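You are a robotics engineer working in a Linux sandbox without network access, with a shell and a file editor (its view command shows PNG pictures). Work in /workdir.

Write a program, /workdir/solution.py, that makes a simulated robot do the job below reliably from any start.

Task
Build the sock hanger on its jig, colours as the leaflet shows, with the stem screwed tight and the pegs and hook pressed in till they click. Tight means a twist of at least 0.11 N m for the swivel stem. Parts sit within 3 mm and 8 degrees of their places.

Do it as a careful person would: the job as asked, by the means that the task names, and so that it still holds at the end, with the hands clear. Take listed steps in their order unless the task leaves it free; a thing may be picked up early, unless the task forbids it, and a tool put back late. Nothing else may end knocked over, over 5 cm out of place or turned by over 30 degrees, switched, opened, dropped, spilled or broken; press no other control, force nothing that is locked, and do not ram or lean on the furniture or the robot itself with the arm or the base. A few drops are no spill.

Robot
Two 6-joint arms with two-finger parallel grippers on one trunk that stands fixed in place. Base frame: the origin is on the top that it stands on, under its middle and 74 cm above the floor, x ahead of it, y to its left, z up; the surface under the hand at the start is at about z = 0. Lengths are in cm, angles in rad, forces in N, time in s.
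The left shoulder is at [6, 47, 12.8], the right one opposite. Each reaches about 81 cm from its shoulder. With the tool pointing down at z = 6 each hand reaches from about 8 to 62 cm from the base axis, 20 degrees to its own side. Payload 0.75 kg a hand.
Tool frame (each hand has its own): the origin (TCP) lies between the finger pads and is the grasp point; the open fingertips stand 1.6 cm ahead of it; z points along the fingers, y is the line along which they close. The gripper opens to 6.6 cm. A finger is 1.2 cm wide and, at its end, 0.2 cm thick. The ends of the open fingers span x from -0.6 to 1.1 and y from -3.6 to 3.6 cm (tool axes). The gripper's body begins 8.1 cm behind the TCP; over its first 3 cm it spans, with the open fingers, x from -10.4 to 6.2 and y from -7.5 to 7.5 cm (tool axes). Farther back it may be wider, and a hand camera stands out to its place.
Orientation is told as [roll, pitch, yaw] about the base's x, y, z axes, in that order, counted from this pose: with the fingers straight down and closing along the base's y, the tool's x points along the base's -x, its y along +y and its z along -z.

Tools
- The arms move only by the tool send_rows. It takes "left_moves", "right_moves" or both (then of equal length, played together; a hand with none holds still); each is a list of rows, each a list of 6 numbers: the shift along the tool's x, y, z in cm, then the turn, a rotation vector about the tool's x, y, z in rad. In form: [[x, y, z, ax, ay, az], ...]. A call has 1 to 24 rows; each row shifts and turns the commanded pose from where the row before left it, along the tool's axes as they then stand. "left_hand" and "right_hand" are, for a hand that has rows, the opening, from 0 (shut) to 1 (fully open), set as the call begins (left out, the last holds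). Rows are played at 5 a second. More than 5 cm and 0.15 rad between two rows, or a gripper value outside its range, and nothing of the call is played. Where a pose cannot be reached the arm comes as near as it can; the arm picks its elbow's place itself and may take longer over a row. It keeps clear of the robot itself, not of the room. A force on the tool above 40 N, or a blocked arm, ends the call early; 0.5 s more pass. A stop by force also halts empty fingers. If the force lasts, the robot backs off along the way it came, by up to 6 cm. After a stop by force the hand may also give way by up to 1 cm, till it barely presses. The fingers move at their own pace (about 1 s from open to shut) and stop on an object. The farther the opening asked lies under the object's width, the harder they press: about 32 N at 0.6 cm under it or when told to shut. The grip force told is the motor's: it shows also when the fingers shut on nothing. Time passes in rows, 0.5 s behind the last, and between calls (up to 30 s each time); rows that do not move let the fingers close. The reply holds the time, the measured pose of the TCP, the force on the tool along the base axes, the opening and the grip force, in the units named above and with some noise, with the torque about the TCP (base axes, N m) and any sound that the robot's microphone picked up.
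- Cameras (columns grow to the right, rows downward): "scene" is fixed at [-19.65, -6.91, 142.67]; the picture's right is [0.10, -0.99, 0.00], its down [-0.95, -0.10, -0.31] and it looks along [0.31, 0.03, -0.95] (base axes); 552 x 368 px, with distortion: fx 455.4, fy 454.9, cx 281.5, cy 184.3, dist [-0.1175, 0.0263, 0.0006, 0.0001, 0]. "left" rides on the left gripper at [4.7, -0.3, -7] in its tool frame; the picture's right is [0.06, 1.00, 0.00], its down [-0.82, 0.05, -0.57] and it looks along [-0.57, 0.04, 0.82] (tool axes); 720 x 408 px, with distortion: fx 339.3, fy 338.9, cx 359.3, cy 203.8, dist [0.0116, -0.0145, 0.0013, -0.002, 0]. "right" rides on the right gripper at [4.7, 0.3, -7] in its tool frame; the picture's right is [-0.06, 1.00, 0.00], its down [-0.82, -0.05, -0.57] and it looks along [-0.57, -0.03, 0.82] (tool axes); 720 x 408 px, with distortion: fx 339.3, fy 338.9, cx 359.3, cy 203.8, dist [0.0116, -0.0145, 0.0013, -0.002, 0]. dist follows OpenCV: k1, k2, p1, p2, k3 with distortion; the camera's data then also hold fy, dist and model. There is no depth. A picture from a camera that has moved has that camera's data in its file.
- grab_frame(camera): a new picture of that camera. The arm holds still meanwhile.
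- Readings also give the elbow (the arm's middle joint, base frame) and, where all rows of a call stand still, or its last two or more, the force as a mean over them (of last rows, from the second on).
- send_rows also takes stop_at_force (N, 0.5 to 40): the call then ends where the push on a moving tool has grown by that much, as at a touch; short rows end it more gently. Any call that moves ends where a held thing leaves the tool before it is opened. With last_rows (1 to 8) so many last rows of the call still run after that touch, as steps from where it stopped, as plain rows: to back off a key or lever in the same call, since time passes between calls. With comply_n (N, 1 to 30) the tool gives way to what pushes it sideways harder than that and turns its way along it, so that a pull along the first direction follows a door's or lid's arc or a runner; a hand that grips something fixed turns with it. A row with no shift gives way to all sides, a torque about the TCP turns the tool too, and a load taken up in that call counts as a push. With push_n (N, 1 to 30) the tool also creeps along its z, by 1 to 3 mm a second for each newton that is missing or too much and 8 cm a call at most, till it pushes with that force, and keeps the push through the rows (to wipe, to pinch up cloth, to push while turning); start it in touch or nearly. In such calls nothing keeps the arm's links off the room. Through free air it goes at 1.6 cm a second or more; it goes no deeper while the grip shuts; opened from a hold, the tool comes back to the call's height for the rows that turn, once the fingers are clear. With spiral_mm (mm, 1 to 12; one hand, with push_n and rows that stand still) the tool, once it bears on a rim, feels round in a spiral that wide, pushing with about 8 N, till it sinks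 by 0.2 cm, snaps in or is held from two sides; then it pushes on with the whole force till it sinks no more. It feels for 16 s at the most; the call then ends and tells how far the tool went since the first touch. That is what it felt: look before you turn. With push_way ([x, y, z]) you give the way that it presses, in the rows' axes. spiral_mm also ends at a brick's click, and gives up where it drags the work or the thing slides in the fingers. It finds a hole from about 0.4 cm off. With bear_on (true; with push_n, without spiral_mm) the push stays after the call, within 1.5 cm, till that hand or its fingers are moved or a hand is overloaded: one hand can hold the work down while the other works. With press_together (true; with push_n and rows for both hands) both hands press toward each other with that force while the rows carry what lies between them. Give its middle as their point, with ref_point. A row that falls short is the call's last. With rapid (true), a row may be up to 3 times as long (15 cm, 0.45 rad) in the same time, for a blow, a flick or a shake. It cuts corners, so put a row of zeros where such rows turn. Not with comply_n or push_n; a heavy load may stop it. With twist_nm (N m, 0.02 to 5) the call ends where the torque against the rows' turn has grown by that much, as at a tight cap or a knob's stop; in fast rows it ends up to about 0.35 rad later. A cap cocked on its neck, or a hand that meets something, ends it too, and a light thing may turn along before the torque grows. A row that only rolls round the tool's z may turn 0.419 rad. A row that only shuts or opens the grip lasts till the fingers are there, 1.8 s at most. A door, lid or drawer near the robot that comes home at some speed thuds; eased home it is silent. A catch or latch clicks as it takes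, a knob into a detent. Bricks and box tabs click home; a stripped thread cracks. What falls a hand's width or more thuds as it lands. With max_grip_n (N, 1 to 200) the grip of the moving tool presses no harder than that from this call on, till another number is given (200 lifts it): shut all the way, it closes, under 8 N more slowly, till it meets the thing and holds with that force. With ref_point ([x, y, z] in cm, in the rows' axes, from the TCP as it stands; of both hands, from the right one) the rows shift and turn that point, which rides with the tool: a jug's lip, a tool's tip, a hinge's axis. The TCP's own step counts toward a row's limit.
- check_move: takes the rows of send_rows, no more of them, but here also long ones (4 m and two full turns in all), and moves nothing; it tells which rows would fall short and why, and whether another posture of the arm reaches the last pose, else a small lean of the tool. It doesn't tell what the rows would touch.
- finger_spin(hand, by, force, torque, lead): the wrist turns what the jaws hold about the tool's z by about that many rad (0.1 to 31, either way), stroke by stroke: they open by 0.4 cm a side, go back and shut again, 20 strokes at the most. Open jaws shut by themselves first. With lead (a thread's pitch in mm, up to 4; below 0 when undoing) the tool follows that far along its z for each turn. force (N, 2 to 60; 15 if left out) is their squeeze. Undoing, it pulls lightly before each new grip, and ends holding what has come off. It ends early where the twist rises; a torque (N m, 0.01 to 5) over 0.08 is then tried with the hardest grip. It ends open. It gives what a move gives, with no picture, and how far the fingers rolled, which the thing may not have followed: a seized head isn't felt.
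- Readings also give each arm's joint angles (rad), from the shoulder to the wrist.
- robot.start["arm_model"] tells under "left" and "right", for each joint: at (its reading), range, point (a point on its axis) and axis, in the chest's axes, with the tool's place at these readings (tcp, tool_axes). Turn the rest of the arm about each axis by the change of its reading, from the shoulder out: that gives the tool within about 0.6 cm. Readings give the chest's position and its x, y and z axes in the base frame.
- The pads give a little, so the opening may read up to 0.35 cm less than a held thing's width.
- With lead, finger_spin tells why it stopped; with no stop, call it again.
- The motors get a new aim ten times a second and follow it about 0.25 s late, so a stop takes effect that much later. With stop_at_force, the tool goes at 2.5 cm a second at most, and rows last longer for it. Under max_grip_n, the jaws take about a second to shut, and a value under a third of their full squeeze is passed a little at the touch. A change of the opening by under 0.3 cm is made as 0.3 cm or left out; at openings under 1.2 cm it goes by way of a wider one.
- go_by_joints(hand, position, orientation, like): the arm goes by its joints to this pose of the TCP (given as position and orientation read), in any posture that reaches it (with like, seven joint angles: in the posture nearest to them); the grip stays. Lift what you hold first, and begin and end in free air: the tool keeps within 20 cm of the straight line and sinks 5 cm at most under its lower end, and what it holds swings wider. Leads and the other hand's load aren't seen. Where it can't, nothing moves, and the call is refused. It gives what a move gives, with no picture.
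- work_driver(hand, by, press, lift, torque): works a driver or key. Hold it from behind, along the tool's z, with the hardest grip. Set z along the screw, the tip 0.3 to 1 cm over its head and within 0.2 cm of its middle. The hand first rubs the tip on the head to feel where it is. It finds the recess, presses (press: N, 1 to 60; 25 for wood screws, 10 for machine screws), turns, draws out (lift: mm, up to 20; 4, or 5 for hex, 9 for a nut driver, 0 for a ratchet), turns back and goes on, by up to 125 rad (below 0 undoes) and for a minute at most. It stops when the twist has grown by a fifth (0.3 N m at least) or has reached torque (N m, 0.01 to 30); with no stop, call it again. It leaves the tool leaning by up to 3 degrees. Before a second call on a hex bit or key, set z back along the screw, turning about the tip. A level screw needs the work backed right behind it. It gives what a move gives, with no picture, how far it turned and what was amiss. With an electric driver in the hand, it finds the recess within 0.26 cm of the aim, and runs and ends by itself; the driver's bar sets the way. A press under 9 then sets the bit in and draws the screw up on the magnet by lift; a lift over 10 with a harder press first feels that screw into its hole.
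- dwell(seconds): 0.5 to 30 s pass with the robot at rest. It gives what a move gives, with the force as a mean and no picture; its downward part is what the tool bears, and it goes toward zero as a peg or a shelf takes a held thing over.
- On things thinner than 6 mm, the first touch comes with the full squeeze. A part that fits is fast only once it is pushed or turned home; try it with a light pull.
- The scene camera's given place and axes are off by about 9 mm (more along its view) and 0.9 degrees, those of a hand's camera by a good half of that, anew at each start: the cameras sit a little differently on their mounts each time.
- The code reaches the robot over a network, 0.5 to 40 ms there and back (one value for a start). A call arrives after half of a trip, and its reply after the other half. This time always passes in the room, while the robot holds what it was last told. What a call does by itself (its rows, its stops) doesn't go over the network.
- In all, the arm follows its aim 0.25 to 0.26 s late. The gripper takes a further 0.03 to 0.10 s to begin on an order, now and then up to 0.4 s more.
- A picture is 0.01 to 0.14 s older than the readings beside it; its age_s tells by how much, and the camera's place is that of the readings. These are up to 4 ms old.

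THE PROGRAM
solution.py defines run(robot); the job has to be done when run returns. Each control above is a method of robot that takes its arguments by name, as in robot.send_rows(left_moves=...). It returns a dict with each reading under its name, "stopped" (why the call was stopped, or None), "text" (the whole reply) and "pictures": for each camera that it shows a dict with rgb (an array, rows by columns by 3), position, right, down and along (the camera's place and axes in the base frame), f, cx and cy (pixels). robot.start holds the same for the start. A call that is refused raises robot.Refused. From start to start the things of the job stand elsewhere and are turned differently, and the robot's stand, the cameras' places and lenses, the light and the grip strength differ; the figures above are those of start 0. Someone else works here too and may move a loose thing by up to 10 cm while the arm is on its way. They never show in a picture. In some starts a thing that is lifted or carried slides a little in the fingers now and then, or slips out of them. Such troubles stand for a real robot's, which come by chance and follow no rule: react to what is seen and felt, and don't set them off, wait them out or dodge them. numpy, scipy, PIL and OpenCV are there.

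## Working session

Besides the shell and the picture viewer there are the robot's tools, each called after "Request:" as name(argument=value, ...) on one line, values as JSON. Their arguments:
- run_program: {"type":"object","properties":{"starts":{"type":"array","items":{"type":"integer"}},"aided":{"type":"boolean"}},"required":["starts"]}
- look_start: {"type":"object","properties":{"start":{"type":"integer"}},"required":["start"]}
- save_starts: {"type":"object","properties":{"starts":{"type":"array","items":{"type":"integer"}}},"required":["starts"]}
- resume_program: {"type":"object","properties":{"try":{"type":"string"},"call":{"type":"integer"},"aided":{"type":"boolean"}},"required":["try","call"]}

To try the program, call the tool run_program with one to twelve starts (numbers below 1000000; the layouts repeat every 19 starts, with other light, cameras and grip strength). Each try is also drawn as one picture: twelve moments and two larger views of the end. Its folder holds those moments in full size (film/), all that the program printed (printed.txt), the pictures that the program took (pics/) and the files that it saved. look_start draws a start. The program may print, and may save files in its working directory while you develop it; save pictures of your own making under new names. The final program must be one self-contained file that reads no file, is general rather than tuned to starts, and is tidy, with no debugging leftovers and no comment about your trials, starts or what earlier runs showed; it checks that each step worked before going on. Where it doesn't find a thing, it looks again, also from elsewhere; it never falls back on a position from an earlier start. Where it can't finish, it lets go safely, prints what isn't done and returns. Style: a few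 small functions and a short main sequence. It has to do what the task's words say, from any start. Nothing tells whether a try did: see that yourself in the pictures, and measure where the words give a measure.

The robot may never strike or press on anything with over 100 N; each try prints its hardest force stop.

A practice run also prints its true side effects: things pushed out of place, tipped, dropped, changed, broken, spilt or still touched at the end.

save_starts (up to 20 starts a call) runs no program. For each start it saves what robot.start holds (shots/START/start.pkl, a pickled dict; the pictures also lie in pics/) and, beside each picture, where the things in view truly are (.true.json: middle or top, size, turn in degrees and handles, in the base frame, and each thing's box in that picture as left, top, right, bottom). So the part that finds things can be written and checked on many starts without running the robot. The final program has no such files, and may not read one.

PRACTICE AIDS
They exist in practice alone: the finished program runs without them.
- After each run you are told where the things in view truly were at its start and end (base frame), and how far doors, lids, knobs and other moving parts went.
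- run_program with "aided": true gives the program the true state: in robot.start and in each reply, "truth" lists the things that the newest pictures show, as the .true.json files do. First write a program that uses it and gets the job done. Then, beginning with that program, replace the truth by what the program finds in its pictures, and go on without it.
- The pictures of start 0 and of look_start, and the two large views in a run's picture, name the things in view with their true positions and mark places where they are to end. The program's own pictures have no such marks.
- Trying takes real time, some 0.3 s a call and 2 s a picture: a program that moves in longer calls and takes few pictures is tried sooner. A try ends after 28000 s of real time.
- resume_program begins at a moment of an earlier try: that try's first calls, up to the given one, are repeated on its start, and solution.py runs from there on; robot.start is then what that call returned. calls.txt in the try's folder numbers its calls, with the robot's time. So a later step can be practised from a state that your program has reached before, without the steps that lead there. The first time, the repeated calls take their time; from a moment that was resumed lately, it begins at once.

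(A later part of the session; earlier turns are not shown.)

```bash
cd /workdir && cat src/a_base.py
```

```text
"""Builds the sock hanger on its jig: twelve pegs as the leaflet shows, then the stem, then the hook.

Lengths are in cm and angles in rad. A pose is a 4 x 4 matrix; most helpers also take stacks of poses.
"""
from collections import namedtuple
from contextlib import suppress
from itertools import product

import cv2
import numpy as np
from numpy.linalg import inv, norm
from scipy.optimize import least_squares
from scipy.spatial.transform import Rotation


class Trouble(Exception):
    """A step did not go as planned."""


class NoWay(Trouble):
    """No free path was found."""


class Stopped(Trouble):
    """The robot ended a move early."""


# ---------------------------------------------------------------- poses and solids

X, Y, Z = range(3)
UP = np.array([0.0, 0.0, 1.0])
CHANCE = np.random.default_rng(0)
Solid = namedtuple("Solid", "pose half radius pad")  # a box, widened by a radius round its z axis


def unit(v):
    return v / norm(v, axis=-1, keepdims=True)


def shift(*xyz):
    offset = np.stack(np.broadcast_arrays(*xyz), -1) if len(xyz) == 3 else np.asarray(xyz[0])
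    pose = np.tile(np.eye(4), offset.shape[:-1] + (1, 1))
    pose[..., :3, 3] = offset
    return pose


def turn(axis, angle):
    pose = np.tile(np.eye(4), np.shape(angle) + (1, 1))
    i, j = (axis + 1) % 3, (axis + 2) % 3
    pose[..., i, i] = pose[..., j, j] = np.cos(angle)
    pose[..., j, i], pose[..., i, j] = np.sin(angle), -np.sin(angle)
    return pose


def from_row(row):
    """The pose for a shift followed by a rotation vector."""
    pose = shift(row[..., :3])
    pose[..., :3, :3] = Rotation.from_rotvec(row[..., 3:]).as_matrix()
    return pose


def to_row(pose):
    return np.concatenate([at(pose), Rotation.from_matrix(pose[..., :3, :3]).as_rotvec()], -1)


def at(pose):
    return pose[..., :3, 3]


def carry(pose, points):
    return points @ pose[..., :3, :3].swapaxes(-1, -2) + pose[..., None, :3, 3]


def grid(*axes):
    """All combinations of the given values, one array for each axis."""
    return np.array(list(product(*axes)), float).T


def gaps(points, solid):
    """How far each point lies outside a solid's padding."""
    beyond = np.abs(carry(inv(solid.pose), points)) - solid.half
    out = np.maximum(beyond, 0)
    side = np.hypot(out[:, 0], out[:, 1]) + np.minimum(beyond[:, :2].max(1), 0) - solid.radius
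    inside = np.minimum(np.maximum(side, beyond[:, 2]), 0)
    return np.hypot(np.maximum(side, 0), out[:, 2]) + inside - solid.pad


def clearance(balls, solids, most=3.0):
    """The least gap to any solid, for each set of balls (rows of x, y, z, radius)."""
    flat = balls.reshape(-1, 4)
    gap = np.full(len(flat), most, float)
    for solid in solids:
        reach = np.abs(solid.pose[:3, :3]) @ np.add(solid.half, [solid.radius, solid.radius, 0])
        reach, middle = reach + solid.pad + most, at(solid.pose)
        near = np.flatnonzero(flat[:, Z] - flat[:, 3] < middle[Z] + reach[Z])
        for axis in (Y, X):
            near = near[np.abs(flat[near, axis] - middle[axis]) - flat[near, 3] < reach[axis]]
        gap[near] = np.minimum(gap[near], gaps(flat[near, :3], solid) - flat[near, 3])
    return gap.reshape(balls.shape[:-1]).min(-1)


def skin(sections, step, radius):
    """Balls over the surface of a block given by its cross-sections (z, x0, x1, y0, y1)."""
    def spaced(a, b):
        return np.linspace(a, b, int(np.max(np.abs(np.subtract(b, a))) / step) + 2)
    levels = np.vstack([spaced(a, b)[:-1] for a, b in zip(sections, sections[1:])] + [sections[-1]])
    return np.array([(x, y, z, radius) for z, x0, x1, y0, y1 in levels
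                     for x in spaced(x0, x1) for y in spaced(y0, y1)
                     if x in (x0, x1) or y in (y0, y1) or z == levels[0][0]])


def carry_balls(pose, balls):
    points = carry(pose, balls[:, :3])
    return np.concatenate([points, np.broadcast_to(balls[:, 3:], points.shape[:-1] + (1,))], -1)


# ---------------------------------------------------------------- the arms

OPEN = 6.6
TIP = 1.6  # the fingertips' place along the tool's z
FINGER = skin([(TIP, -.42, .82, 0, .2), (-3.8, -2.1, 2.9, 0, 2.2), (-5, -1.8, 2.6, 0, 2.4),
               (-7.5, -1.5, 2.3, 0, 2.4)], 1.2, 0.02)
FINGER_CORNERS = np.vstack([grid((-.45, .85), (0, .25), [TIP]).T, grid((-1.8, 2.2), (0, 2.2), (-3.8, -7)).T])
PALM = np.vstack([skin([(-7.5, -1.3, 2.3, -7.5, 7.5), (-9.8, -1.3, 2.3, -7.5, 7.5)], 1.9, 0.2),
                  skin([(-7.2, 2.3, 6.3, -1.1, 1.1), (-9.6, 2.3, 6.3, -1.1, 1.1)], 1.4, 0.1),
                  skin([(-9.7, -10.2, 2, -3.3, 3.3), (-13.7, -11.6, 2, -3.3, 3.3)], 2.3, 0.5),
                  [(0, 0, z, 3.6) for z in (-15, -18, -21)]])
FOREARM = np.array([(x, 0, 0, 3.8) for x in range(0, 30, 3)], float)
LOWEST = np.array([-2.9, -1.7, 0.45, -2.95, 0.35, -2.97])  # the wrist stays bent one way
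HIGHEST = np.array([2.9, 1.15, 2.95, 2.95, 2.12, 2.97])
DEAD_BAND = np.array([4, 3, 6, 2.5, 2, 3.5]) * 1e-3  # how far friction makes each joint trail its aim,
BAND_BY_REACH = np.array([0, .19, 0, 0, 0, 0]) * 1e-3  # and how much more for each cm that the arm reaches out
GIVE = np.array([3, 3, 5, 12, 15, 30]) * 1e-5  # rad for each N cm on a joint
TRANSIT_ROOM = 2.0


def hand(width):
    finger = FINGER + [0, width / 2, 0, 0]
    return np.vstack([finger, finger * [1, -1, 1, 1], PALM])


class Arm:
    """One arm: its kinematics, corrected by calibration, and its moves."""

    def __init__(self, robot, side):
        self.robot, self.side = robot, side
        self.sign = 1 if side == "left" else -1
        self.shoulder = np.add(robot.start["arm_model"][side]["point"][1], [0, 0, 12.8])
        self.errors = np.zeros(18)  # of the joints' zeros, the shoulder's pose and the camera's pose
        self.load = self.hold = None  # the part in the fingers, and its pose in the tool's frame
        self.clicked = False
        self.read(robot.start)
        self.aim, self.sag = self.q, np.zeros(6)

    def links(self, q):
        """Poses of the upper arm, the forearm and the tool for joint angles free of error."""
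        q = np.moveaxis(q, -1, 0)
        upper = shift(self.shoulder) @ turn(Z, -self.sign * q[0]) @ turn(Y, q[1])
        fore = upper @ shift(6, 0, 30) @ turn(Y, q[2] - np.pi / 2)
        wrist = turn(X, -self.sign * q[3]) @ turn(Y, q[4]) @ turn(X, -self.sign * q[5])
        return upper, fore, fore @ shift(30, 0, 0) @ wrist @ shift(20, 0, 0) @ turn(Y, np.pi / 2)

    def footing(self):
        return shift(self.shoulder) @ from_row(self.errors[6:12]) @ shift(-self.shoulder)

    def tool(self, q=None):
        """Where the tool truly is at these readings of the joints."""
        return self.footing() @ self.links((self.q if q is None else q) + self.errors[:6])[2]

    def joints(self, pose, slack=0):
        """Readings that put the tool at a pose; NaN if it is out of reach."""
        pose = inv(self.footing()) @ pose
        x, y, z = np.moveaxis(at(pose) - 20 * pose[..., :3, Z] - self.shoulder, -1, 0)
        out, upper, kink = np.hypot(x, y), np.hypot(6, 30), np.arctan2(6, 30)
        span = np.hypot(out, z)
        with np.errstate(invalid="ignore"):
            lift = np.pi / 2 - np.arctan2(z, out) - np.arccos((span ** 2 + 36) / (2 * upper * span)) - kink
            elbow = np.pi - np.arccos((1836 - span ** 2) / (60 * upper)) + kink
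        swing = np.arctan2(y, x)
        w = turn(Y, np.pi / 2 - lift - elbow) @ turn(Z, -swing) @ pose @ turn(Y, -np.pi / 2)
        q = np.stack([-self.sign * swing, lift, elbow, -self.sign * np.arctan2(w[..., 1, 0], -w[..., 2, 0]),
                      np.arccos(w[..., 0, 0].clip(-1, 1)), -self.sign * np.arctan2(w[..., 0, 1], w[..., 0, 2])], -1)
        q = q - self.errors[:6]
        return np.where(((q > LOWEST - slack) & (q < HIGHEST + slack)).all(-1, keepdims=True), q, np.nan)

    def jacobian(self, q):
        poses = self.links(q + np.vstack([np.zeros(6), 1e-5 * np.eye(6)]))[2]
        return to_row(inv(poses[0]) @ poses[1:]).T / 1e-5

    def balls(self, q, width, loaded=True):
        """The forearm, the hand and what it holds, as balls."""
        _, fore, tool = (self.footing() @ link for link in self.links(q + self.errors[:6]))
        balls = hand(width)
        if self.load and loaded:
            balls = np.vstack([balls, carry_balls(self.hold, self.load.kind.balls)])
        return np.concatenate([carry_balls(tool, balls), carry_balls(fore, FOREARM)], -2)

    def fingers(self):
        """The corners of each finger."""
        return [carry(self.tool(), (FINGER_CORNERS + [0, self.width / 2, 0]) * [1, side, 1]) for side in (1, -1)]

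    def solids(self, q=None):
        """The arm as an obstacle for the other one."""
        upper, fore, tool = self.links((self.q if q is None else q) + self.errors[:6])
        return [Solid(upper @ shift(3, 0, 15), (6, 4, 19), 0, 3),
                Solid(fore @ shift(15, 0, 0), (18, 4, 4), 0, 3),
                Solid(tool @ shift(.4, 0, -3), (3, 4.5, 4.6), 0, 2),
                Solid(tool @ shift(2.5, 0, -8.6), (3.8, 7.5, 1.3), 0, 2.5),
                Solid(tool @ shift(-4, 0, -12), (7.5, 3.3, 2.3), 0, 2.5),
                Solid(tool @ shift(0, 0, -18), (0, 0, 5), 3.6, 2.5),
                *([Solid(tool @ self.hold, (0, 0, 7.5), 2.5, 1)] if self.load else [])]

    def read(self, reply):
        """Takes in a reply; the joints' coarse readings are sharpened by that of the tool's pose."""
        self.reply, self.width = reply, reply[self.side + "_width"]
        roll, pitch, yaw = reply[self.side + "_orientation"]
        told = shift(reply[self.side + "_position"]) @ turn(Z, yaw) @ turn(Y, pitch) @ turn(X, roll)
        q = np.delete(reply[self.side + "_joint angles"], 2)
        weights = np.array([.1, .1, .1, 1, 1, 1])
        slope = weights[:, None] * self.jacobian(q)
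        miss = weights * to_row(inv(self.links(q)[2]) @ told @ turn(Y, np.pi))
        self.q = q + np.linalg.solve(slope.T @ slope + np.eye(6), slope.T @ miss)

    def spaced(self, corners, fine=1):
        """Joint angles through the corners, near enough to each other to be played as rows."""
        path = []
        for a, b in zip(corners, corners[1:]):
            poses = self.links(np.linspace(a, b, 9))[2]
            steps = to_row(inv(poses[:-1]) @ poses[1:])
            count = 8 * max(norm(steps[:, :3], axis=1).max() / 4, norm(steps[:, 3:], axis=1).max() / .12)
            path.extend(np.linspace(a, b, int(max(count, np.abs(b - a).max() / .15) * fine) + 2)[1:])

    def settle(self):
        """Tells the robot outright to stay where it is, so that its aim is known exactly."""
        told = (self.reply[self.side + name] for name in ("_position", "_orientation", "_joint angles"))
        self.aim = self.q
        self.read(self.robot.go_by_joints(hand=self.side, **dict(zip(("position", "orientation", "like"), told))))

    def play(self, aims, width=None, **options):
        """Sends the motors through a list of aims, and listens for a click."""
        aims = self.spaced([self.aim, *aims])
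        if width is not None:
            options[self.side + "_hand"] = min(width / OPEN, 1.0)
        for part in np.split(aims, range(24, len(aims), 24)):
            poses = self.links(np.vstack([self.aim, part]))[2]
            options[self.side + "_moves"] = np.round(to_row(inv(poses[:-1]) @ poses[1:]), 7).tolist()
            self.read(self.robot.send_rows(**options))
            self.clicked |= any(word in str(self.reply.get("heard")) for word in ("snap", "click"))
            self.aim = part[-1]
            if self.reply["stopped"] or "out of reach" in self.reply["text"] or norm(self.aim - self.q) > .4:
                self.aim = self.q
                raise Stopped(self.reply["stopped"] or "the %s arm did not follow" % self.side)

    def follow(self, path, **options):
        """Moves the joints along a path, aiming beyond it by their sag and their friction; and learns the sag."""
        _, elbow, tool = self.links(path[-1])
        band = DEAD_BAND + BAND_BY_REACH * norm((at(elbow + tool) / 2 - self.shoulder)[:2])
        gone, way, aims = norm((path[-1] - self.q)[:5]), np.zeros(6), []
        for before, q in zip([self.q, *path], path):
            way = np.clip(way + (q - before) / .004, -1, 1)
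            aims.append(q + self.sag + band * way)
        self.play([*aims, aims[-1]], **options)
        if norm(self.reply[self.side + "_wrist_force"]) < 14:
            miss = path[-1] - self.q
            self.sag = self.sag + miss * min(.45 + gone, 1, (.012 + .05 * gone) / np.abs(miss).max())

    def slide(self, goal, step=1.5, **options):
        self.follow(self.line(goal, step), **options)

    def line(self, goal, step):
        """Joint angles along the straight line from the tool's pose to another."""
        start = self.tool()
        move = to_row(inv(start) @ goal)
        count = int(max(norm(move[:3]) / step, norm(move[3:]) / .08)) + 1
        path = self.joints(start @ from_row(np.linspace(0, 1, count + 1)[1:, None] * move), slack=.07)
        if not (np.abs(np.diff([self.q, *path], axis=0)) < .7).all():
            raise Trouble("the %s arm cannot follow the line" % self.side)
        return path

    def trace(self, poses, within=.2):
        """Goes gently through the poses, correcting the tool's place at each."""
        for pose in poses:
            misses, sag = [at(self.tool() - pose)], self.sag
            while len(misses) < 2 or norm(misses[-1] * [1, 1, .7]) > within and len(misses) < 6:
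                self.slide(pose, np.clip(norm(misses[-1]) / 3, .15, .6), stop_at_force=22)
                misses.append(at(self.tool() - pose))
                if len(misses) > 3 and min(misses[-2:] @ unit(misses[-3])) > max(.5, .7 * norm(misses[-3])):
                    self.sag = sag
                    raise Trouble("something is in the way of the %s hand" % self.side)

    def press(self, goal):
        """Pushes straight down to the goal ever harder, eases off, and if nothing clicked tries afresh."""
        for most in (23, 26, 29):
            path = self.line(goal, .3) + self.sag
            give = GIVE * (-UP @ goal[:3, :3] @ self.jacobian(path[-1])[:3])
            self.play(path + np.linspace(3, 8, len(path))[:, None] * give)
            for force in range(12, 53, 4):
                short = (self.tool() - goal)[Z, 3]
                if self.clicked or short < -.5 or self.reply[self.side + "_wrist_force"][Z] > most:
                    break
                self.play([path[-1] + force * give] * 2)
            self.play([self.q + self.sag] * 3)
            if self.clicked or abs(short) > .8:
                return
            self.trace([shift(0, 0, short + .5) @ goal], .1)

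    def grip(self, width, **options):
        for _ in range(2):
            with suppress(Stopped):
                return self.play([self.aim] * 2, width, **options)

    def route(self, goal, solids, width):
        """Corners of a free path to the goal: straight if it can be, else by ever wider detours."""
        ends = clearance(self.balls(np.array([self.q, goal]), width), solids)
        for attempt in range(1000):
            size = .15 + attempt % 90 / 60
            detour = CHANCE.normal([0, -.18, -.3, 0, 0, 0], [.25, .2, .25, .3, .4, .5], (2, 6)) * size
            along = np.sort(CHANCE.uniform(-.5, 1.5, (2, 1)), 0).clip(0, 1)
            vias = (self.q + along * (goal - self.q) + detour).clip(LOWEST, HIGHEST)
            corners = [self.q, *vias[:(attempt > 0) + (attempt > 10)], goal]
            path = self.spaced(corners, fine=2)
            gone = np.cumsum(norm(np.diff([self.q, *path], axis=0), axis=1)) * 4
            need = np.minimum(np.minimum(ends[0] + gone, ends[1] + gone[-1] - gone) - .3, TRANSIT_ROOM)
            if all((clearance(self.balls(path[k::3], width), solids) >= need[k::3]).all()
                   for k in range(min(3, len(path)))):
                return corners
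        raise NoWay("no free way for the %s arm" % self.side)

    def travel(self, goal, solids, width=None):
        corners = self.route(goal, solids, max(self.width, width or 0))
        self.follow(self.spaced(np.repeat(corners, 2, 0)[1:-1]), width=width)  # a pause keeps corners from being cut
```

```bash
cd /workdir && cat src/b_vision.py src/c_things.py
```

```text
# ---------------------------------------------------------------- pictures

def ramp(value, low, high):
    return np.clip((value - low) / (high - low), 0, 1)


def hull(pixels):
    return pixels[cv2.convexHull(pixels.astype(np.float32), returnPoints=False)[:, 0]]


COLOURS = {  # ramps on a pixel's tones, counted from those of the table; the lowest of them counts
    "blue": lambda r, b, light: [ramp(1.6 * b - r, .2, .8)],
    "red": lambda r, b, light: [ramp(r + .8 * b, .4, .8), ramp(light, -2.6, -2.2)],
    "yellow": lambda r, b, light: [ramp(-b, .12, .42), ramp(-b - r, -.14, .06)],
    "white": lambda r, b, light: [ramp(r + b + .15 * light, .14, .34), ramp(r + b, .1, .2), ramp(b - .5 * r, -.2, -.1),
                                  ramp(r - .5 * b, -.15, -.03), ramp(light, -.8, -.4)],
    "shaded white": lambda r, b, light: [ramp(r + b, .07, .22), ramp(b - .5 * r, -.2, -.08),
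                                         ramp(r - .5 * b, -.12, -.02), ramp(light, -1.3, -.9)],
    "grey": lambda r, b, light: [ramp(np.abs(r - b), .4, .25), ramp(light, -.8, -.5)],
    "jet": lambda r, b, light: [ramp(np.abs(r - b + .05), .5, .35), ramp(light, -.5, -.9)],
    "wood": lambda r, b, light: [ramp(r - .6 * b + .2 * np.minimum(light, 0), .1, .24), ramp(r + b, -.35, -.15),
                                 ramp(r + b, .75, .55)],
    "black": lambda r, b, light: [ramp(light, .1, -.7), ramp(r, .03, .11), ramp(r, .8, .6)],
}


class View:
    """A picture freed of distortion, with its camera's pose and maps of the colours in it."""

    def __init__(self, picture, arm):
        self.focal = np.array([picture["f"], picture.get("fy", picture["f"])])
        self.middle = np.array([picture["cx"], picture["cy"]])
        self.size = picture["rgb"].shape[1::-1]
        lens = np.vstack([np.c_[np.diag(self.focal), self.middle], UP])
        bend = np.array(picture.get("dist", [0.0] * 5))
        maps = cv2.initUndistortRectifyMap(lens, bend, None, lens, self.size, cv2.CV_32FC1)
        self.rgb = cv2.remap(picture["rgb"], *maps, cv2.INTER_LINEAR, borderMode=cv2.BORDER_REPLICATE)
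        told = shift(picture["position"])
        told[:3, :3] = Rotation.from_matrix(np.c_[picture["right"], picture["down"], picture["along"]]).as_matrix()
        self.arm, self.q, self.mount = arm, arm.q, inv(arm.links(arm.q)[2]) @ told
        self.fingers, self.maps = arm.fingers(), {}
        self.place()
        self.uncover()

    def uncover(self):
        """Takes the whole picture into account again, but for its rim and the hand's own fingers."""
        self.clear = np.pad(np.ones(np.subtract(self.size[::-1], 6), np.uint8), 3)
        for points in self.fingers:
            self.hide(points)

    def place(self):
        self.pose = self.arm.tool(self.q) @ self.mount @ from_row(self.arm.errors[12:])

    def project(self, points, camera=None):
        local = carry(inv(self.pose if camera is None else camera), points)
        return local[..., :2] / np.maximum(local[..., 2:], 0.5) * self.focal + self.middle

    def onto(self, pixels, height, camera=None):
        """Where the pixels' rays meet a level plane."""
        camera = self.pose if camera is None else camera
        rays = np.c_[(pixels - self.middle) / self.focal, np.ones(len(pixels))] @ camera[:3, :3].T
        return at(camera) + rays * (height - camera[Z, 3]) / np.minimum(rays[:, 2:], -1e-3)

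    def corners(self, points):
        return hull(self.project(points)).round().astype(np.int32)

    def hide(self, points):
        """Leaves the part of the picture that a convex thing covers out of account."""
        corners = self.corners(points)
        cv2.fillConvexPoly(self.clear, corners, 0)
        cv2.polylines(self.clear, [corners], True, 0, 5)

    def tones(self):
        """Logarithms of red over green, blue over green, and green."""
        red, green, blue = cv2.split(np.log(cv2.GaussianBlur(self.rgb + np.float32(4), (0, 0), .7)))
        return red - green, blue - green, green

    def table_tone(self):
        """The commonest of the greenish tones in the picture."""
        tones, tone = np.dstack(self.tones())[::6, ::6].reshape(-1, 3), np.array([-.2, -.13, 0])
        for _ in range(4):
            tone = np.median(tones[np.argsort(norm((tones - tone)[:, :2], axis=1))[:len(tones) // 5]], 0)
        return tone

    def colour(self, name, blur=0):
        """How surely each pixel has that colour, from 0 to 255."""
        if name not in self.maps:
            tones = [tone - np.float32(table) for tone, table in zip(self.tones(), self.arm.table_tone)]
            self.maps[name] = (255 * np.min(COLOURS[name](*tones), 0)).astype(np.uint8)
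        return cv2.GaussianBlur(self.maps[name], (0, 0), blur) if blur else self.maps[name]

    def keep_new(self, name, backdrop):
        """Keeps of a colour only what differs from an earlier view from the same place, soft shadows apart."""
        now, before = (np.log(cv2.GaussianBlur(view.rgb + np.float32(15), (0, 0), 1)) for view in (self, backdrop))
        spots = carry(self.pose, grid((-15, 15), (-15, 15), [28]).T)  # the camera may have crept a little
        creep = cv2.getPerspectiveTransform(*(view.project(spots).astype(np.float32) for view in (backdrop, self)))
        before = cv2.warpPerspective(before, creep, self.size, borderMode=cv2.BORDER_REPLICATE)
        change = (128 + 100 * (now - before)).clip(0, 255).astype(np.uint8)
        change = cv2.absdiff(change, cv2.medianBlur(change, 81)).max(-1)
        new = self.colour({"white": "grey", "black": "jet"}.get(name, name)) * ramp(change, 7., 20.)
        self.maps[name] = cv2.morphologyEx(new.astype(np.uint8), cv2.MORPH_OPEN, np.ones((3, 3)))

    def fill_gaps(self, name):
        """Fills in narrow gaps in a colour, as that between a peg's legs."""
        self.maps[name] = cv2.morphologyEx(self.colour(name), cv2.MORPH_CLOSE, np.ones((9, 9)))

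    def index(self, points):
        """Where the points show in the flattened picture; those beyond it fall on its rim."""
        lens = np.vstack([np.c_[np.diag(self.focal), self.middle + .5], UP]) @ inv(self.pose)[:3]
        column, row, depth = (lens[:, :3] @ points.reshape(-1, 3).T + lens[:, 3:]).astype(np.float32)
        column, row = ((along / np.maximum(depth, 1e-3)).clip(0, size - 1).astype(np.int32)
                       for along, size in zip((column, row), self.size))
        return (row * self.size[0] + column).reshape(points.shape[:-1])


def evidence(views, colour, points, blur=0):
    """How much each point has the colour, from 0 to 1, in the views that see it; and whether any does."""
    total, seen = np.zeros((2,) + points.shape[:-1], np.uint16)
    for view in views:
        index = view.index(points)
        total += np.take(view.colour(colour, blur) * view.clear, index)
        seen += np.take(view.clear, index)
    return total / np.maximum(seen, 1) / 255, seen > 0


def fit(views, colour, outline, spread, blurs):
    """Finds the numbers, each near zero, with which a shape covers just what has its colour.

    outline(view, numbers, pixels) tells how far the pixels lie outside the shape, in pixels.
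    """
    steps = np.zeros(len(spread) + 1)

    def outside(view, steps, pixels):  # the last number widens the shape, as colours bleed
        return outline(view, steps[:-1] * spread, pixels) - .2 * steps[-1]
    for blur in blurs:
        samples = []
        for view in views:
            pixels = band(view, lambda pixels: outside(view, steps, pixels), 2 * blur + 1)
            pixels = CHANCE.permutation(pixels)[:int(6000 / blur)]
            samples.append((view, pixels, view.colour(colour, blur / 2)[pixels[:, 1], pixels[:, 0]] / 255))

        def misfit(trial):
            return np.concatenate([.5 - .5 * np.tanh(outside(view, trial, pixels) / blur) - shade
                                   for view, pixels, shade in samples] + [trial])
        steps = least_squares(misfit, steps, max_nfev=6, ftol=1e-3, xtol=1e-3, loss="soft_l1", f_scale=.3).x
    return steps[:-1] * spread


def band(view, outside, width):
    """The pixels in clear view that lie within some width of an outline."""
    coarse = np.mgrid[3:view.size[0] - 3:7, 3:view.size[1] - 3:7].reshape(2, -1).T
    coarse = coarse[np.abs(outside(coarse)) < width + 5]
    pixels = (coarse[:, None] + np.mgrid[-3:4, -3:4].reshape(2, -1).T).reshape(-1, 2)
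    return pixels[(np.abs(outside(pixels)) < width) & (view.clear[pixels[:, 1], pixels[:, 0]] > 0)]


# ---------------------------------------------------------------- the ring, and calibration on it

RING_BOTTOM, RING_TOP = 7.6, 8.35
EYES = np.array([(radius * np.cos(k * np.pi / 4), radius * np.sin(k * np.pi / 4), RING_TOP)
                 for radius, first in ((6, 1), (11.5, 0), (11.5, 1)) for k in range(first, 8, 2)])
ERROR_SPREAD = np.repeat([.05, .05, .3, .005, .6, .01], 3)


def ring_outside(x, y):
    """How far points lie outside the ring, seen from above."""
    x, y = np.maximum(np.abs(x), np.abs(y)), np.minimum(np.abs(x), np.abs(y))
    out = np.hypot(x, y)
    eye = np.min([np.hypot(x - a, y - b) for a, b, _ in EYES[::4]], 0)
    parts = [np.abs(out - 11.5) - .37, np.abs(out - 6) - .335, np.maximum(y - .445, out - 11.5),
             eye - 1.4, out - 1.8]
    return np.maximum(np.min(parts, 0), .975 - eye)


def ring_match(view, poses, blur):
    """How well the ring, at each of some poses, matches the blue in a view."""
    points = np.random.default_rng(0).uniform([-14, -14, 8], [14, 14, 8], (500, 3))
    pattern = ramp(ring_outside(points[:, X], points[:, Y]), .6, -.2)
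    blue = evidence([view], "blue", carry(poses, points), blur)[0]
    blue, pattern = blue - blue.mean(1, keepdims=True), pattern - pattern.mean()
    return blue @ pattern / (norm(blue, axis=1) + 1) / norm(pattern)


def find_ring(view, around, reach, yaws):
    """The ring's pose as a view shows it, or None."""
    x, y = grid(*[np.arange(-reach, reach, .6)] * 2)
    blur = .35 * view.focal[0] / norm(at(view.pose) - at(around))
    places = around @ shift(x, y, 0)
    places = places[np.argsort(-evidence([view], "blue", at(places) + 8 * UP, 2 * blur)[0])[:150]]
    poses = np.concatenate([places @ turn(Z, yaw) @ shift(0, 0, z) for yaw in yaws for z in (-1, 0, 1)])
    match = ring_match(view, poses, blur)
    return poses[match.argmax()] if match.max() > .3 else None


def camera_by_ring(view, ring, blurs=(7, 4, 2.5, 1.3, 1.3)):
    """The camera's pose in the ring's frame, found from a near guess at the ring's pose; or None."""
    camera = inv(ring) @ view.pose
    pivot = shift(0, 0, norm(at(camera) - 8 * UP))

    def outline(view, row, pixels):
        trial = camera @ pivot @ from_row(row) @ inv(pivot)
        low, high = view.onto(pixels, RING_BOTTOM, trial), view.onto(pixels, RING_TOP, trial)
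        points = np.array([low, (low + high) / 2, high])
        return ring_outside(points[..., X], points[..., Y]).min(0) * view.focal[0] / norm(low - at(trial), axis=1)
    row = fit([view], "blue", outline, np.array([2, 2, 2, .1, .1, .1]), blurs)
    camera = camera @ pivot @ from_row(row) @ inv(pivot)
    return camera if ring_match(view, (view.pose @ inv(camera))[None], 2)[0] > .5 else None


def solve_errors(arms, ring, sightings):
    """Sets the arms' errors so that their cameras' poses agree with those that the ring showed.

    Returns the ring's pose and how badly each sighting fits.
    """
    ahead, scales = shift(0, 0, 25), np.array([.03, .03, .05, .004, .004, .002])

    def ring_at(steps):
        return ring @ shift(3 * steps[-3], 3 * steps[-2], 0) @ turn(Z, .1 * steps[-1])

    def misfit(steps):
        for arm, errors in zip(arms, steps[:-3].reshape(2, -1)):
            arm.errors = errors * ERROR_SPREAD
        for view, _ in sightings:
            view.place()
        misses = [inv(ring_at(steps) @ camera @ ahead) @ view.pose @ ahead for view, camera in sightings]
        return np.r_[(to_row(np.array(misses)) / scales).ravel(), steps]
    steps = np.r_[np.concatenate([arm.errors / ERROR_SPREAD for arm in arms]), 0, 0, 0]
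    steps = least_squares(misfit, steps, loss="soft_l1", f_scale=3, max_nfev=12, ftol=1e-4).x
    return ring_at(steps), norm(misfit(steps)[:-len(steps)].reshape(-1, 6), axis=1)


# ---------------------------------------------------------------- the things, and how they are found

class Kind:
    """The shape of a thing, made of convex pieces, and the ways in which it may stand or lie."""

    def __init__(self, name, rests, rods=(), boxes=(), inside=None, outside=()):
        self.name, self.rests, self.solids, self.pieces, balls = name, rests, list(boxes), [], []
        for solid in boxes:
            self.pieces.append(carry(solid.pose, grid(*[(-half, half) for half in solid.half]).T))
        for a, b in np.array(rods, float):
            length, around = norm(b[:3] - a[:3]), np.arange(16) * np.pi / 8
            pose = shift((a + b)[:3] / 2) @ turn(Y, np.arctan2(b[X] - a[X], b[Z] - a[Z]))
            self.solids.append(Solid(pose, (0, 0, length / 2), (a[3] + b[3]) / 2, 0))
            self.pieces.append(carry(pose, np.array([(r * np.cos(t), r * np.sin(t), z) for t in around
                                                     for z, r in ((-length / 2, a[3]), (length / 2, b[3]))])))
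            balls.extend(np.linspace(a, b, int(length) + 3)[1:-1])
        self.balls = np.array(balls)
        around = at(turn(Z, np.arange(6) * np.pi / 3) @ shift(.6, 0, 0))
        self.body = np.array([ball[:3] + ball[3] * way for ball in balls for way in around])
        self.inside = self.balls[:, :3] if inside is None else np.array(inside, float)
        self.outside = np.array(outside, float).reshape(-1, 3)

    def outline(self, view, pose, pixels):
        """How far the pixels lie outside the thing's picture."""
        distances = []
        for piece in self.pieces:
            corners = hull(view.project(carry(pose, piece)))
            normals = unit(np.roll(corners, -1, 0) - corners)[:, ::-1] * [1, -1]
            distances.append((pixels @ normals.T - (corners * normals).sum(1)).max(1))
        return np.min(distances, 0)


def drum(z0, r0, z1, r1):
    return (0, 0, z0, r0), (0, 0, z1, r1)


def box(x, y, z, *half):
    return Solid(shift(x, y, z), half, 0, 0)


STAND_TOP = 7.4
ARC = [(2.1 * np.cos(t), 0, 5.3 + 2.1 * np.sin(t), .42) for t in np.linspace(-np.pi / 2, 3.5, 10)]
PEG = Kind("peg", [shift(0, 0, 1.25) @ turn(Y, -1.44)],
           rods=[drum(-.7, 1.2, .7, 1.2), drum(-1.7, .85, 0, .87), drum(-6.9, .4, -1, .65)],
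           inside=[(0, y, z) for y in (-.8, 0, .8) for z in (-.35, .35)] + [(0, 0, -z) for z in np.arange(1.3, 6.7, .7)],
           outside=[(0, y * side, z) for side in (1, -1) for y, z in
                    ((.6, 1.6), (1.9, 0), (1.3, -2.8), (1.2, -4), (1.1, -5.2), (1.1, -6.3), (.3, -7.7))])
STEM = Kind("stem", [shift(0, 0, 3.7), shift(0, 0, STAND_TOP + 3.7), shift(0, 0, 1.3) @ turn(Y, np.pi / 2)],
            rods=[drum(-3.7, 1.3, 1.3, 1.3), drum(0, .38, 2.5, .38)],
            inside=grid((-.7, .7), (-.7, .7), (-3, -1, 1)).T, outside=grid((-2.5, 2.5), (-2.5, 2.5), (-1, 1)).T)
HOOK = Kind("hook", [shift(0, 0, 1.5), shift(0, 0, STAND_TOP + 1.5), shift(0, 0, 1.1) @ turn(X, 1.66)],
            rods=[drum(-1.5, 1.1, .85, 1.1), drum(0, .45, 3.4, .42), *zip(ARC, ARC[1:])])
STAND = Kind("stand", [shift(0, 0, STAND_TOP)], boxes=[box(0, 0, -3.7, 11, 5.8, 3.7)],
             inside=grid((-10, -7, -2.7, 2.7, 7, 10), (-4.8, 0, 4.8), [0]).T,
             outside=np.vstack([grid((-9, -3, 3, 9), (-7.3, 7.3), [0]).T, grid((-12.5, 12.5), (-4, 0, 4), [0]).T]))
STAND.solids = [box(0, 0, -.7, 11, 5.8, .7), box(0, 0, -7.2, 11, 5.8, .2),  # its long sides are open
                box(10.3, 0, -3.7, .7, 5.8, 3.7), box(-10.3, 0, -3.7, .7, 5.8, 3.7)]
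LEAFLET = Kind("leaflet", [turn(Y, np.pi / 6) @ shift(0, 0, 13)],
               boxes=[box(.1, 0, 2.5, .1, 21, 15),
                      Solid(shift(0, 0, -13) @ turn(Y, -np.pi / 6) @ shift(10, 0, .1), (9.6, 21, .1), 0, 0)],
               inside=np.vstack([grid([0], (-19.5, -11, -1, 9, 19.5), (-11, -2.5, 2.5, 10.5)).T]),
               outside=np.vstack([grid([-.5], (-18, -9, 0, 9, 18), [-14]).T, grid([0], (-23, 23), (-11, -7, -3)).T]))
JIG = Kind("jig", [], rods=[drum(0, 13, 1.2, 13), drum(0, 12.05, RING_TOP, 12.05), drum(RING_TOP, .9, 10.2, .9),
                            *[((x, y, RING_BOTTOM, 1.4), (x, y, z, 1.4)) for x, y, z in EYES[4:]]])
FOOT = Kind("foot", [], rods=[drum(0, 11.2, .7, 11.2), drum(0, 8, 17, 8)])
FOOT.solids[0] = Solid(shift(0, 0, 4.5), (0, 0, 4.5), 11.7, 0)  # the room that the robot keeps round it
MAST = Kind("mast", [], rods=[drum(0, 6, 8, 6), ((0, 0, 0, 3.5), (-3, 0, 20, 3.5))])
FLAT = (.5, .5, 0, 0, 0, .2)  # how freely a thing shifts and turns in a fit


class Thing:
    def __init__(self, kind, colour, pose):
        self.kind, self.colour, self.pose = kind, colour, pose

    def __str__(self):
        return "%s %s" % (self.colour, self.kind.name)

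    def solids(self, pad=0):
        return [solid._replace(pose=self.pose @ solid.pose, pad=pad) for solid in self.kind.solids]

    def hide_in(self, views):
        for view, piece in product(views, self.kind.pieces):
            view.hide(carry(self.pose, piece))

    def match(self, views, poses=None):
        """How much more the thing's colour shows inside it than around it, and how much of it is in view."""
        poses = self.pose if poses is None else poses
        inside, seen = evidence(views, self.colour, carry(poses, self.kind.inside))
        outside = evidence(views, self.colour, carry(poses, self.kind.outside))[0]
        return inside.mean(-1) - outside.sum(-1) / max(len(self.kind.outside), 1), seen.mean(-1)

    def lacks(self, view):
        """How much of the thing is in view but has not its colour."""
        inside, seen = evidence([view], self.colour, carry(self.pose, self.kind.inside))
        return np.mean(seen & (inside < .2))

    def support(self, views):
        """How many of the pixels that the thing covers have its colour, less those that have not."""
        total = 0
        for view in views:
            shape = np.zeros_like(view.clear)
            for piece in self.kind.pieces:
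                cv2.fillConvexPoly(shape, view.corners(carry(self.pose, piece)), 1)
            total += np.sum(np.where(view.colour(self.colour)[shape & view.clear > 0] > 50, 1, -.6))
        return total

    def refine(self, views, spread, frame=np.eye(4), blurs=(5, 2.5, 1.3)):
        """Fits the pose to the views; the spread tells how freely it may shift and turn along a frame's axes."""
        free, pivot = np.flatnonzero(spread), shift(at(self.pose) - at(frame)) @ frame

        def moved(numbers):
            return pivot @ from_row(np.bincount(free, numbers, 6)) @ inv(pivot) @ self.pose

        def outline(view, numbers, pixels):
            return self.kind.outline(view, moved(numbers), pixels)
        self.pose = moved(fit(views, self.colour, outline, np.array(spread)[free], blurs))

    def refine_at_rest(self, views):
        """Fits the pose of a thing that stands or lies; a peg is also tried end for end."""
        self.refine(views, FLAT)
        if self.kind is PEG:
            middle = shift(at(self.pose @ shift(0, 0, -3.1)))
            turned = Thing(PEG, self.colour, middle @ turn(Z, np.pi) @ inv(middle) @ self.pose)
            turned.refine(views, FLAT)
            if turned.support(views) > 1.12 * abs(self.support(views)):
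                self.pose = turned.pose


def find(views, kind, colour, count, least=.45):
    """Up to so many things of a kind and colour, the clearest first. They are then hidden in the views."""
    step = .5 if len(kind.balls) else 1.5
    x, y = grid(np.arange(3, 75, step), np.arange(-56, 56, step))
    rests = np.repeat([shift(0, 0, rest[Z, 3]) @ shift(-at(rest)) @ rest for rest in kind.rests], len(x), 0)
    places = np.tile(shift(x, y, 0), (len(kind.rests), 1, 1))
    likely = evidence(views, colour, at(places) + at(rests))[0] > .45
    poses = (places[likely] @ turn(Z, np.arange(0, 6.2, np.pi / 18))[:, None] @ rests[likely]).reshape(-1, 4, 4)
    found = []
    for _ in range(count + 3):
        match = Thing(kind, colour, None).match(views, poses)[0]
        poses = poses[np.argsort(-match)[:min(np.sum(match > least - .15), 3000)]]
        if len(found) == count or not len(poses):
            break
        thing = Thing(kind, colour, poses[0])
        near = sorted(views, key=lambda view: norm(at(view.pose) - at(poses[0])) / (thing.match([view])[1] + .01))
        thing.refine_at_rest(near[:4])
        if thing.match(views)[0] > least:
            found.append(thing)
            thing.hide_in(views)
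        poses = poses[norm(at(poses) - at(poses[0]), axis=1) > 1]
    return found
```

```bash
cd /workdir && cat src/d_bench.py
```

```text
# ---------------------------------------------------------------- the bench

WALLS = [box(82, 0, 50, 10, 90, 50), box(30, 67, 50, 90, 10, 50), box(30, -67, 50, 90, 10, 50),
         Solid(shift(-2, 0, 50), (0, 0, 50), 6, 0)]
TABLE = box(30, 0, -5, 90, 90, 5)
UNSEEN = [box(45, 0, 8, 37, 50, 9), box(70, 0, 14, 15, 40, 14)]  # kept clear of till the things are found
PARK = np.array([.15, -.35, 1.55, 0, 1.7, 0])
WANTED = [(STEM, "black", 1), (HOOK, "blue", 1), (STAND, "wood", 2), (LEAFLET, "white", 1),
          (PEG, "red", 4), (PEG, "yellow", 4), (PEG, "white", 4)]
AROUND = np.arange(0, 6.2, np.pi / 4)


def cameras(target, azimuths, tilts, distances, rolls=np.arange(-3, 3.2, .4)):
    """Poses of a camera that looks at a point."""
    azimuth, tilt, distance, roll = grid(azimuths, tilts, distances, rolls)
    return shift(target) @ turn(Z, azimuth) @ turn(Y, tilt) @ shift(0, 0, distance) @ turn(X, np.pi) @ turn(Z, roll)


def screened(points, poses, solids, shares):
    """For each camera pose, the share of the points with a solid on some stretch of the line toward it."""
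    spots = np.linspace(*shares, 12)[:, None] * (at(poses)[:, None, None] - points[:, None]) + points[:, None]
    return np.mean(clearance(np.insert(spots, 3, 0, -1), solids, .1) < 0, 1)


class Bench:
    """The two arms, and what is known of the things between them."""

    def __init__(self, robot):
        self.robot, self.arms = robot, [Arm(robot, "left"), Arm(robot, "right")]
        self.fixed = [Thing(FOOT, None, shift(6, 47, 0)), Thing(FOOT, None, shift(6, -47, 0)),
                      Thing(MAST, None, shift(-2, 0, 0))]
        self.ring, self.loose, self.unseen = None, [], UNSEEN
        self.placed, self.begun = {}, None  # the parts on the ring, by their seats; and the seat last worked on
        self.move, self.failed = None, []  # the move last begun, and those that led to trouble
        self.shoved = set()  # the stands that were moved aside, told by their being on the left
        for arm in self.arms:
            view = View(robot.start["pictures"][arm.side], arm)
            arm.mount, arm.table_tone = view.mount, view.table_tone()

    def other(self, arm):
        return self.arms[arm is self.arms[0]]

    def things(self):
        return self.fixed + list(self.placed.values()) + self.loose

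    def all(self, kind, colour):
        return [thing for thing in self.loose if (thing.kind, thing.colour) == (kind, colour)]

    def solids(self, but=()):
        return WALLS + self.unseen + [solid for thing in self.things() if thing not in but for solid in thing.solids()]

    def go(self, arm, q, width=None):
        arm.travel(q, [TABLE, *self.solids(), *self.other(arm).solids()], width)

    def park(self, *arms):
        for arm in arms:
            if np.abs(arm.q - PARK).max() > .15:
                self.go(arm, PARK)

    def picture(self, arm):
        return View(self.robot.grab_frame(camera=arm.side)["pictures"][arm.side], arm)

    def postures(self, arm, poses, also=()):
        """The postures that put the arm's camera at the poses; NaN unless they are well clear of everything."""
        q, solids = arm.joints(poses @ inv(arm.mount)), [TABLE, *self.solids(), *self.other(arm).solids(), *also]
        able = np.flatnonzero(np.isfinite(q[:, 0]))
        q[able[clearance(arm.balls(q[able], OPEN), solids) < 2.5]] = np.nan
        return q

    def look(self, arm, poses, costs=0, also=()):
        """A view from the best of some camera poses, in a list that is empty if none can be reached."""
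        q = self.postures(arm, poses, also)
        costs = costs + .1 * norm(q - arm.q, axis=1)
        for k in np.argsort(costs)[:np.isfinite(costs).sum()][:12:4]:
            with suppress(NoWay):
                self.go(arm, q[k], OPEN)
                return [self.picture(arm)]
        return []

    def look_across(self, arm, part, sides, holder=(), costs=0):
        """A view from one of some sides on a part above the ring, with nothing before it nor the leaflet behind."""
        points = carry(part.pose, part.kind.balls[[0, len(part.kind.balls) // 2, -1], :3])
        points[:, Z] = np.maximum(points[:, Z], RING_TOP + 1)
        poses = cameras(points.mean(0), sides, (.85, 1, 1.15), (18, 22, 27))
        before = [*self.solids([part]), *(solid._replace(pad=.3) for solid in holder[3:6])]
        costs = np.repeat(costs + 0 * sides, len(poses) // len(sides)) + 3 * screened(points, poses, before, (.1, .9))
        costs += screened(points, poses, self.all(LEAFLET, "white")[0].solids(2.5), (0, -1.8))
        costs += .03 * norm(at(poses) - points[0], axis=1) + .5 * poses[:, Z, Z] ** 2
        return self.look(arm, poses, costs, holder)

    def look_down(self, spots):
        views = []
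        for arm in self.arms:
            self.park(self.other(arm))
            mine = [spot for spot in spots if (spot[Y] > 0) == (arm.sign > 0)]
            while mine:
                mine.sort(key=lambda spot: -norm(spot - at(arm.tool())[:2]))
                spot = np.r_[mine.pop(), 0]
                poses = cameras(spot, AROUND[::2], (0, .15, .3), (33, 37))
                patch = spot + grid((-2, 0, 2), (-2, 0, 2), [1]).T
                views += self.look(arm, poses, screened(patch, poses, self.solids(), (.06, .36)))
        return views

    def find_things(self, views):
        """Finds everything anew. Returns how many things are missing."""
        self.loose = []
        for view in views:
            view.uncover()
        for thing in self.things():
            thing.hide_in(views)
        for kind, colour, count in WANTED:
            count -= sum((part.kind, part.colour) == (kind, colour) for part in self.placed.values())
            self.loose += find(views, kind, colour, count)
        self.loose = [thing for thing in self.loose if self.possible(thing)]
        return sum(count for _, _, count in WANTED) - len(self.loose) - len(self.placed)

    def possible(self, thing):
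        """Whether a part that seems to be seen could be there, and not within a stand or the like."""
        bulky = [solid for other in self.fixed + self.all(STAND, "wood") for solid in other.solids()]
        least = -1.4 if thing.kind is PEG else -.8
        return not len(thing.kind.balls) or clearance(carry_balls(thing.pose, thing.kind.balls), bulky) > least

    def survey(self):
        """Looks the bench over; where things are missing, also along the stands and the jig, and farther out."""
        self.loose, self.unseen = [], UNSEEN
        views = self.look_down(grid((16, 31, 46), (-40, -27, -14, 14, 27, 40)).T)
        for arm in self.arms:
            views += self.look(arm, cameras([55, 8 * arm.sign, 8], (2.8, 3.1, 3.4), (.5, .7, .9), (26, 31)))
            self.park(arm)
        if self.find_things(views):
            edges = np.vstack([grid((-7, 7), (-9, 9), [0]).T, grid((-14, 14), [0], [0]).T])
            spots = [carry(stand.pose, edges) for stand in self.all(STAND, "wood")]
            spots.append(at(self.ring @ turn(Z, AROUND) @ shift(16, 0, 0)))
            views += self.look_down(np.vstack(spots)[:, :2])
            if self.find_things(views):
                views += self.look_down(np.vstack([grid((24, 40, 56), (-50, 50)).T, grid([57], (-33, -17, 17, 33)).T]))
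                self.find_things(views)
        if len(self.all(STAND, "wood")) < 2 or not self.all(LEAFLET, "white"):
            raise Trouble("the stands and the leaflet were not all found")
        self.unseen = []

    def check(self, view):
        """Brings what is known into line with a new view."""
        for thing in self.things():
            if thing not in self.loose or self.confirm(thing, view):
                thing.hide_in([view])
            elif thing.kind is PEG:
                self.loose.remove(thing)
            else:
                raise Trouble("the %s is not where it was" % thing)
        for kind, colour, _ in WANTED[-3:]:
            self.loose += find([view], kind, colour, 2, .65)

    def confirm(self, thing, view):
        """Fits a thing's pose anew if the view shows it well. Returns whether it is still about where it was."""
        before, (match, seen) = thing.pose, thing.match([view])
        near = norm(at(view.pose - thing.pose)) < 2 * view.pose[Z, 3]
        if thing.kind is not PEG and thing.lacks(view) > (.5 if len(thing.kind.balls) else .15):
            return False
        if thing.kind is STAND and near and seen > .2:
            thing.refine([view], (.4, .4, 0, 0, 0, .03), blurs=(12, 5, 2))
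            return norm(at(thing.pose - before)) < 1
        if near and seen > .55 and match > .4 * seen:
            if thing.kind is PEG and thing.colour == "white" and at(inv(thing.pose) @ view.pose)[Z] > 2:
                view.hide(carry(thing.pose, PEG.pieces[0][1::2]))  # its shaded end looks like the table
            thing.refine_at_rest([view])
        return not (near and thing.kind is PEG and thing.lacks(view) > .25)


def varied(postures, count):
    """So many of the postures, as unlike each other as can be."""
    postures = postures[np.isfinite(postures[:, 0])]
    chosen = [postures[0]]
    for _ in range(count):
        apart = norm((postures[:, None] - chosen) * [2, 2, 2, 1, 1, .4], axis=-1).min(1)
        chosen.append(postures[apart.argmax()])
    return sorted(chosen[1:], key=lambda q: q[5])


def locate_ring(bench):
    """The ring's rough pose."""
    for arm in bench.arms:
        arm.settle()
        bench.go(arm, PARK, OPEN)
        arm.table_tone = bench.picture(arm).table_tone()
    for x, y in ((35, 0), (27, 8), (27, -8), (43, 8), (43, -8)):
        arm = bench.arms[y < 0]
        bench.park(bench.other(arm))
        for view in bench.look(arm, cameras([x, y, 8], AROUND, (.1, .3, .5), [35])):
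            ring = find_ring(view, shift(x, y, 0), 20, np.arange(-.75, .8, .15))
            if ring is not None:
                return shift(0, 0, -ring[Z, 3]) @ ring
    raise Trouble("the ring was not found")


def calibrate(bench):
    """Looks at the ring from many postures, to learn its pose and the errors of the arms' readings."""
    ring, sightings, misses = locate_ring(bench), [], []
    for arm in bench.arms:
        bench.park(bench.other(arm))
        poses = cameras(at(ring) + 8 * UP, AROUND, (.1, .4, .7), (22, 27, 33), np.arange(-3, 3.2, .7))
        for q in varied(bench.postures(arm, poses), 10):
            bench.go(arm, q, OPEN)
            view = bench.picture(arm)
            rough = find_ring(view, ring, 7, (-.08, 0, .08))
            camera = None if rough is None else camera_by_ring(view, rough)
            if camera is not None:
                sightings.append((view, camera))
                ring, misses = solve_errors(bench.arms, ring, sightings)
    if np.sum(np.less(misses, 8)) < 16:
        raise Trouble("the views of the ring do not agree")
    bench.ring = ring
    bench.fixed.append(Thing(JIG, None, ring))
```

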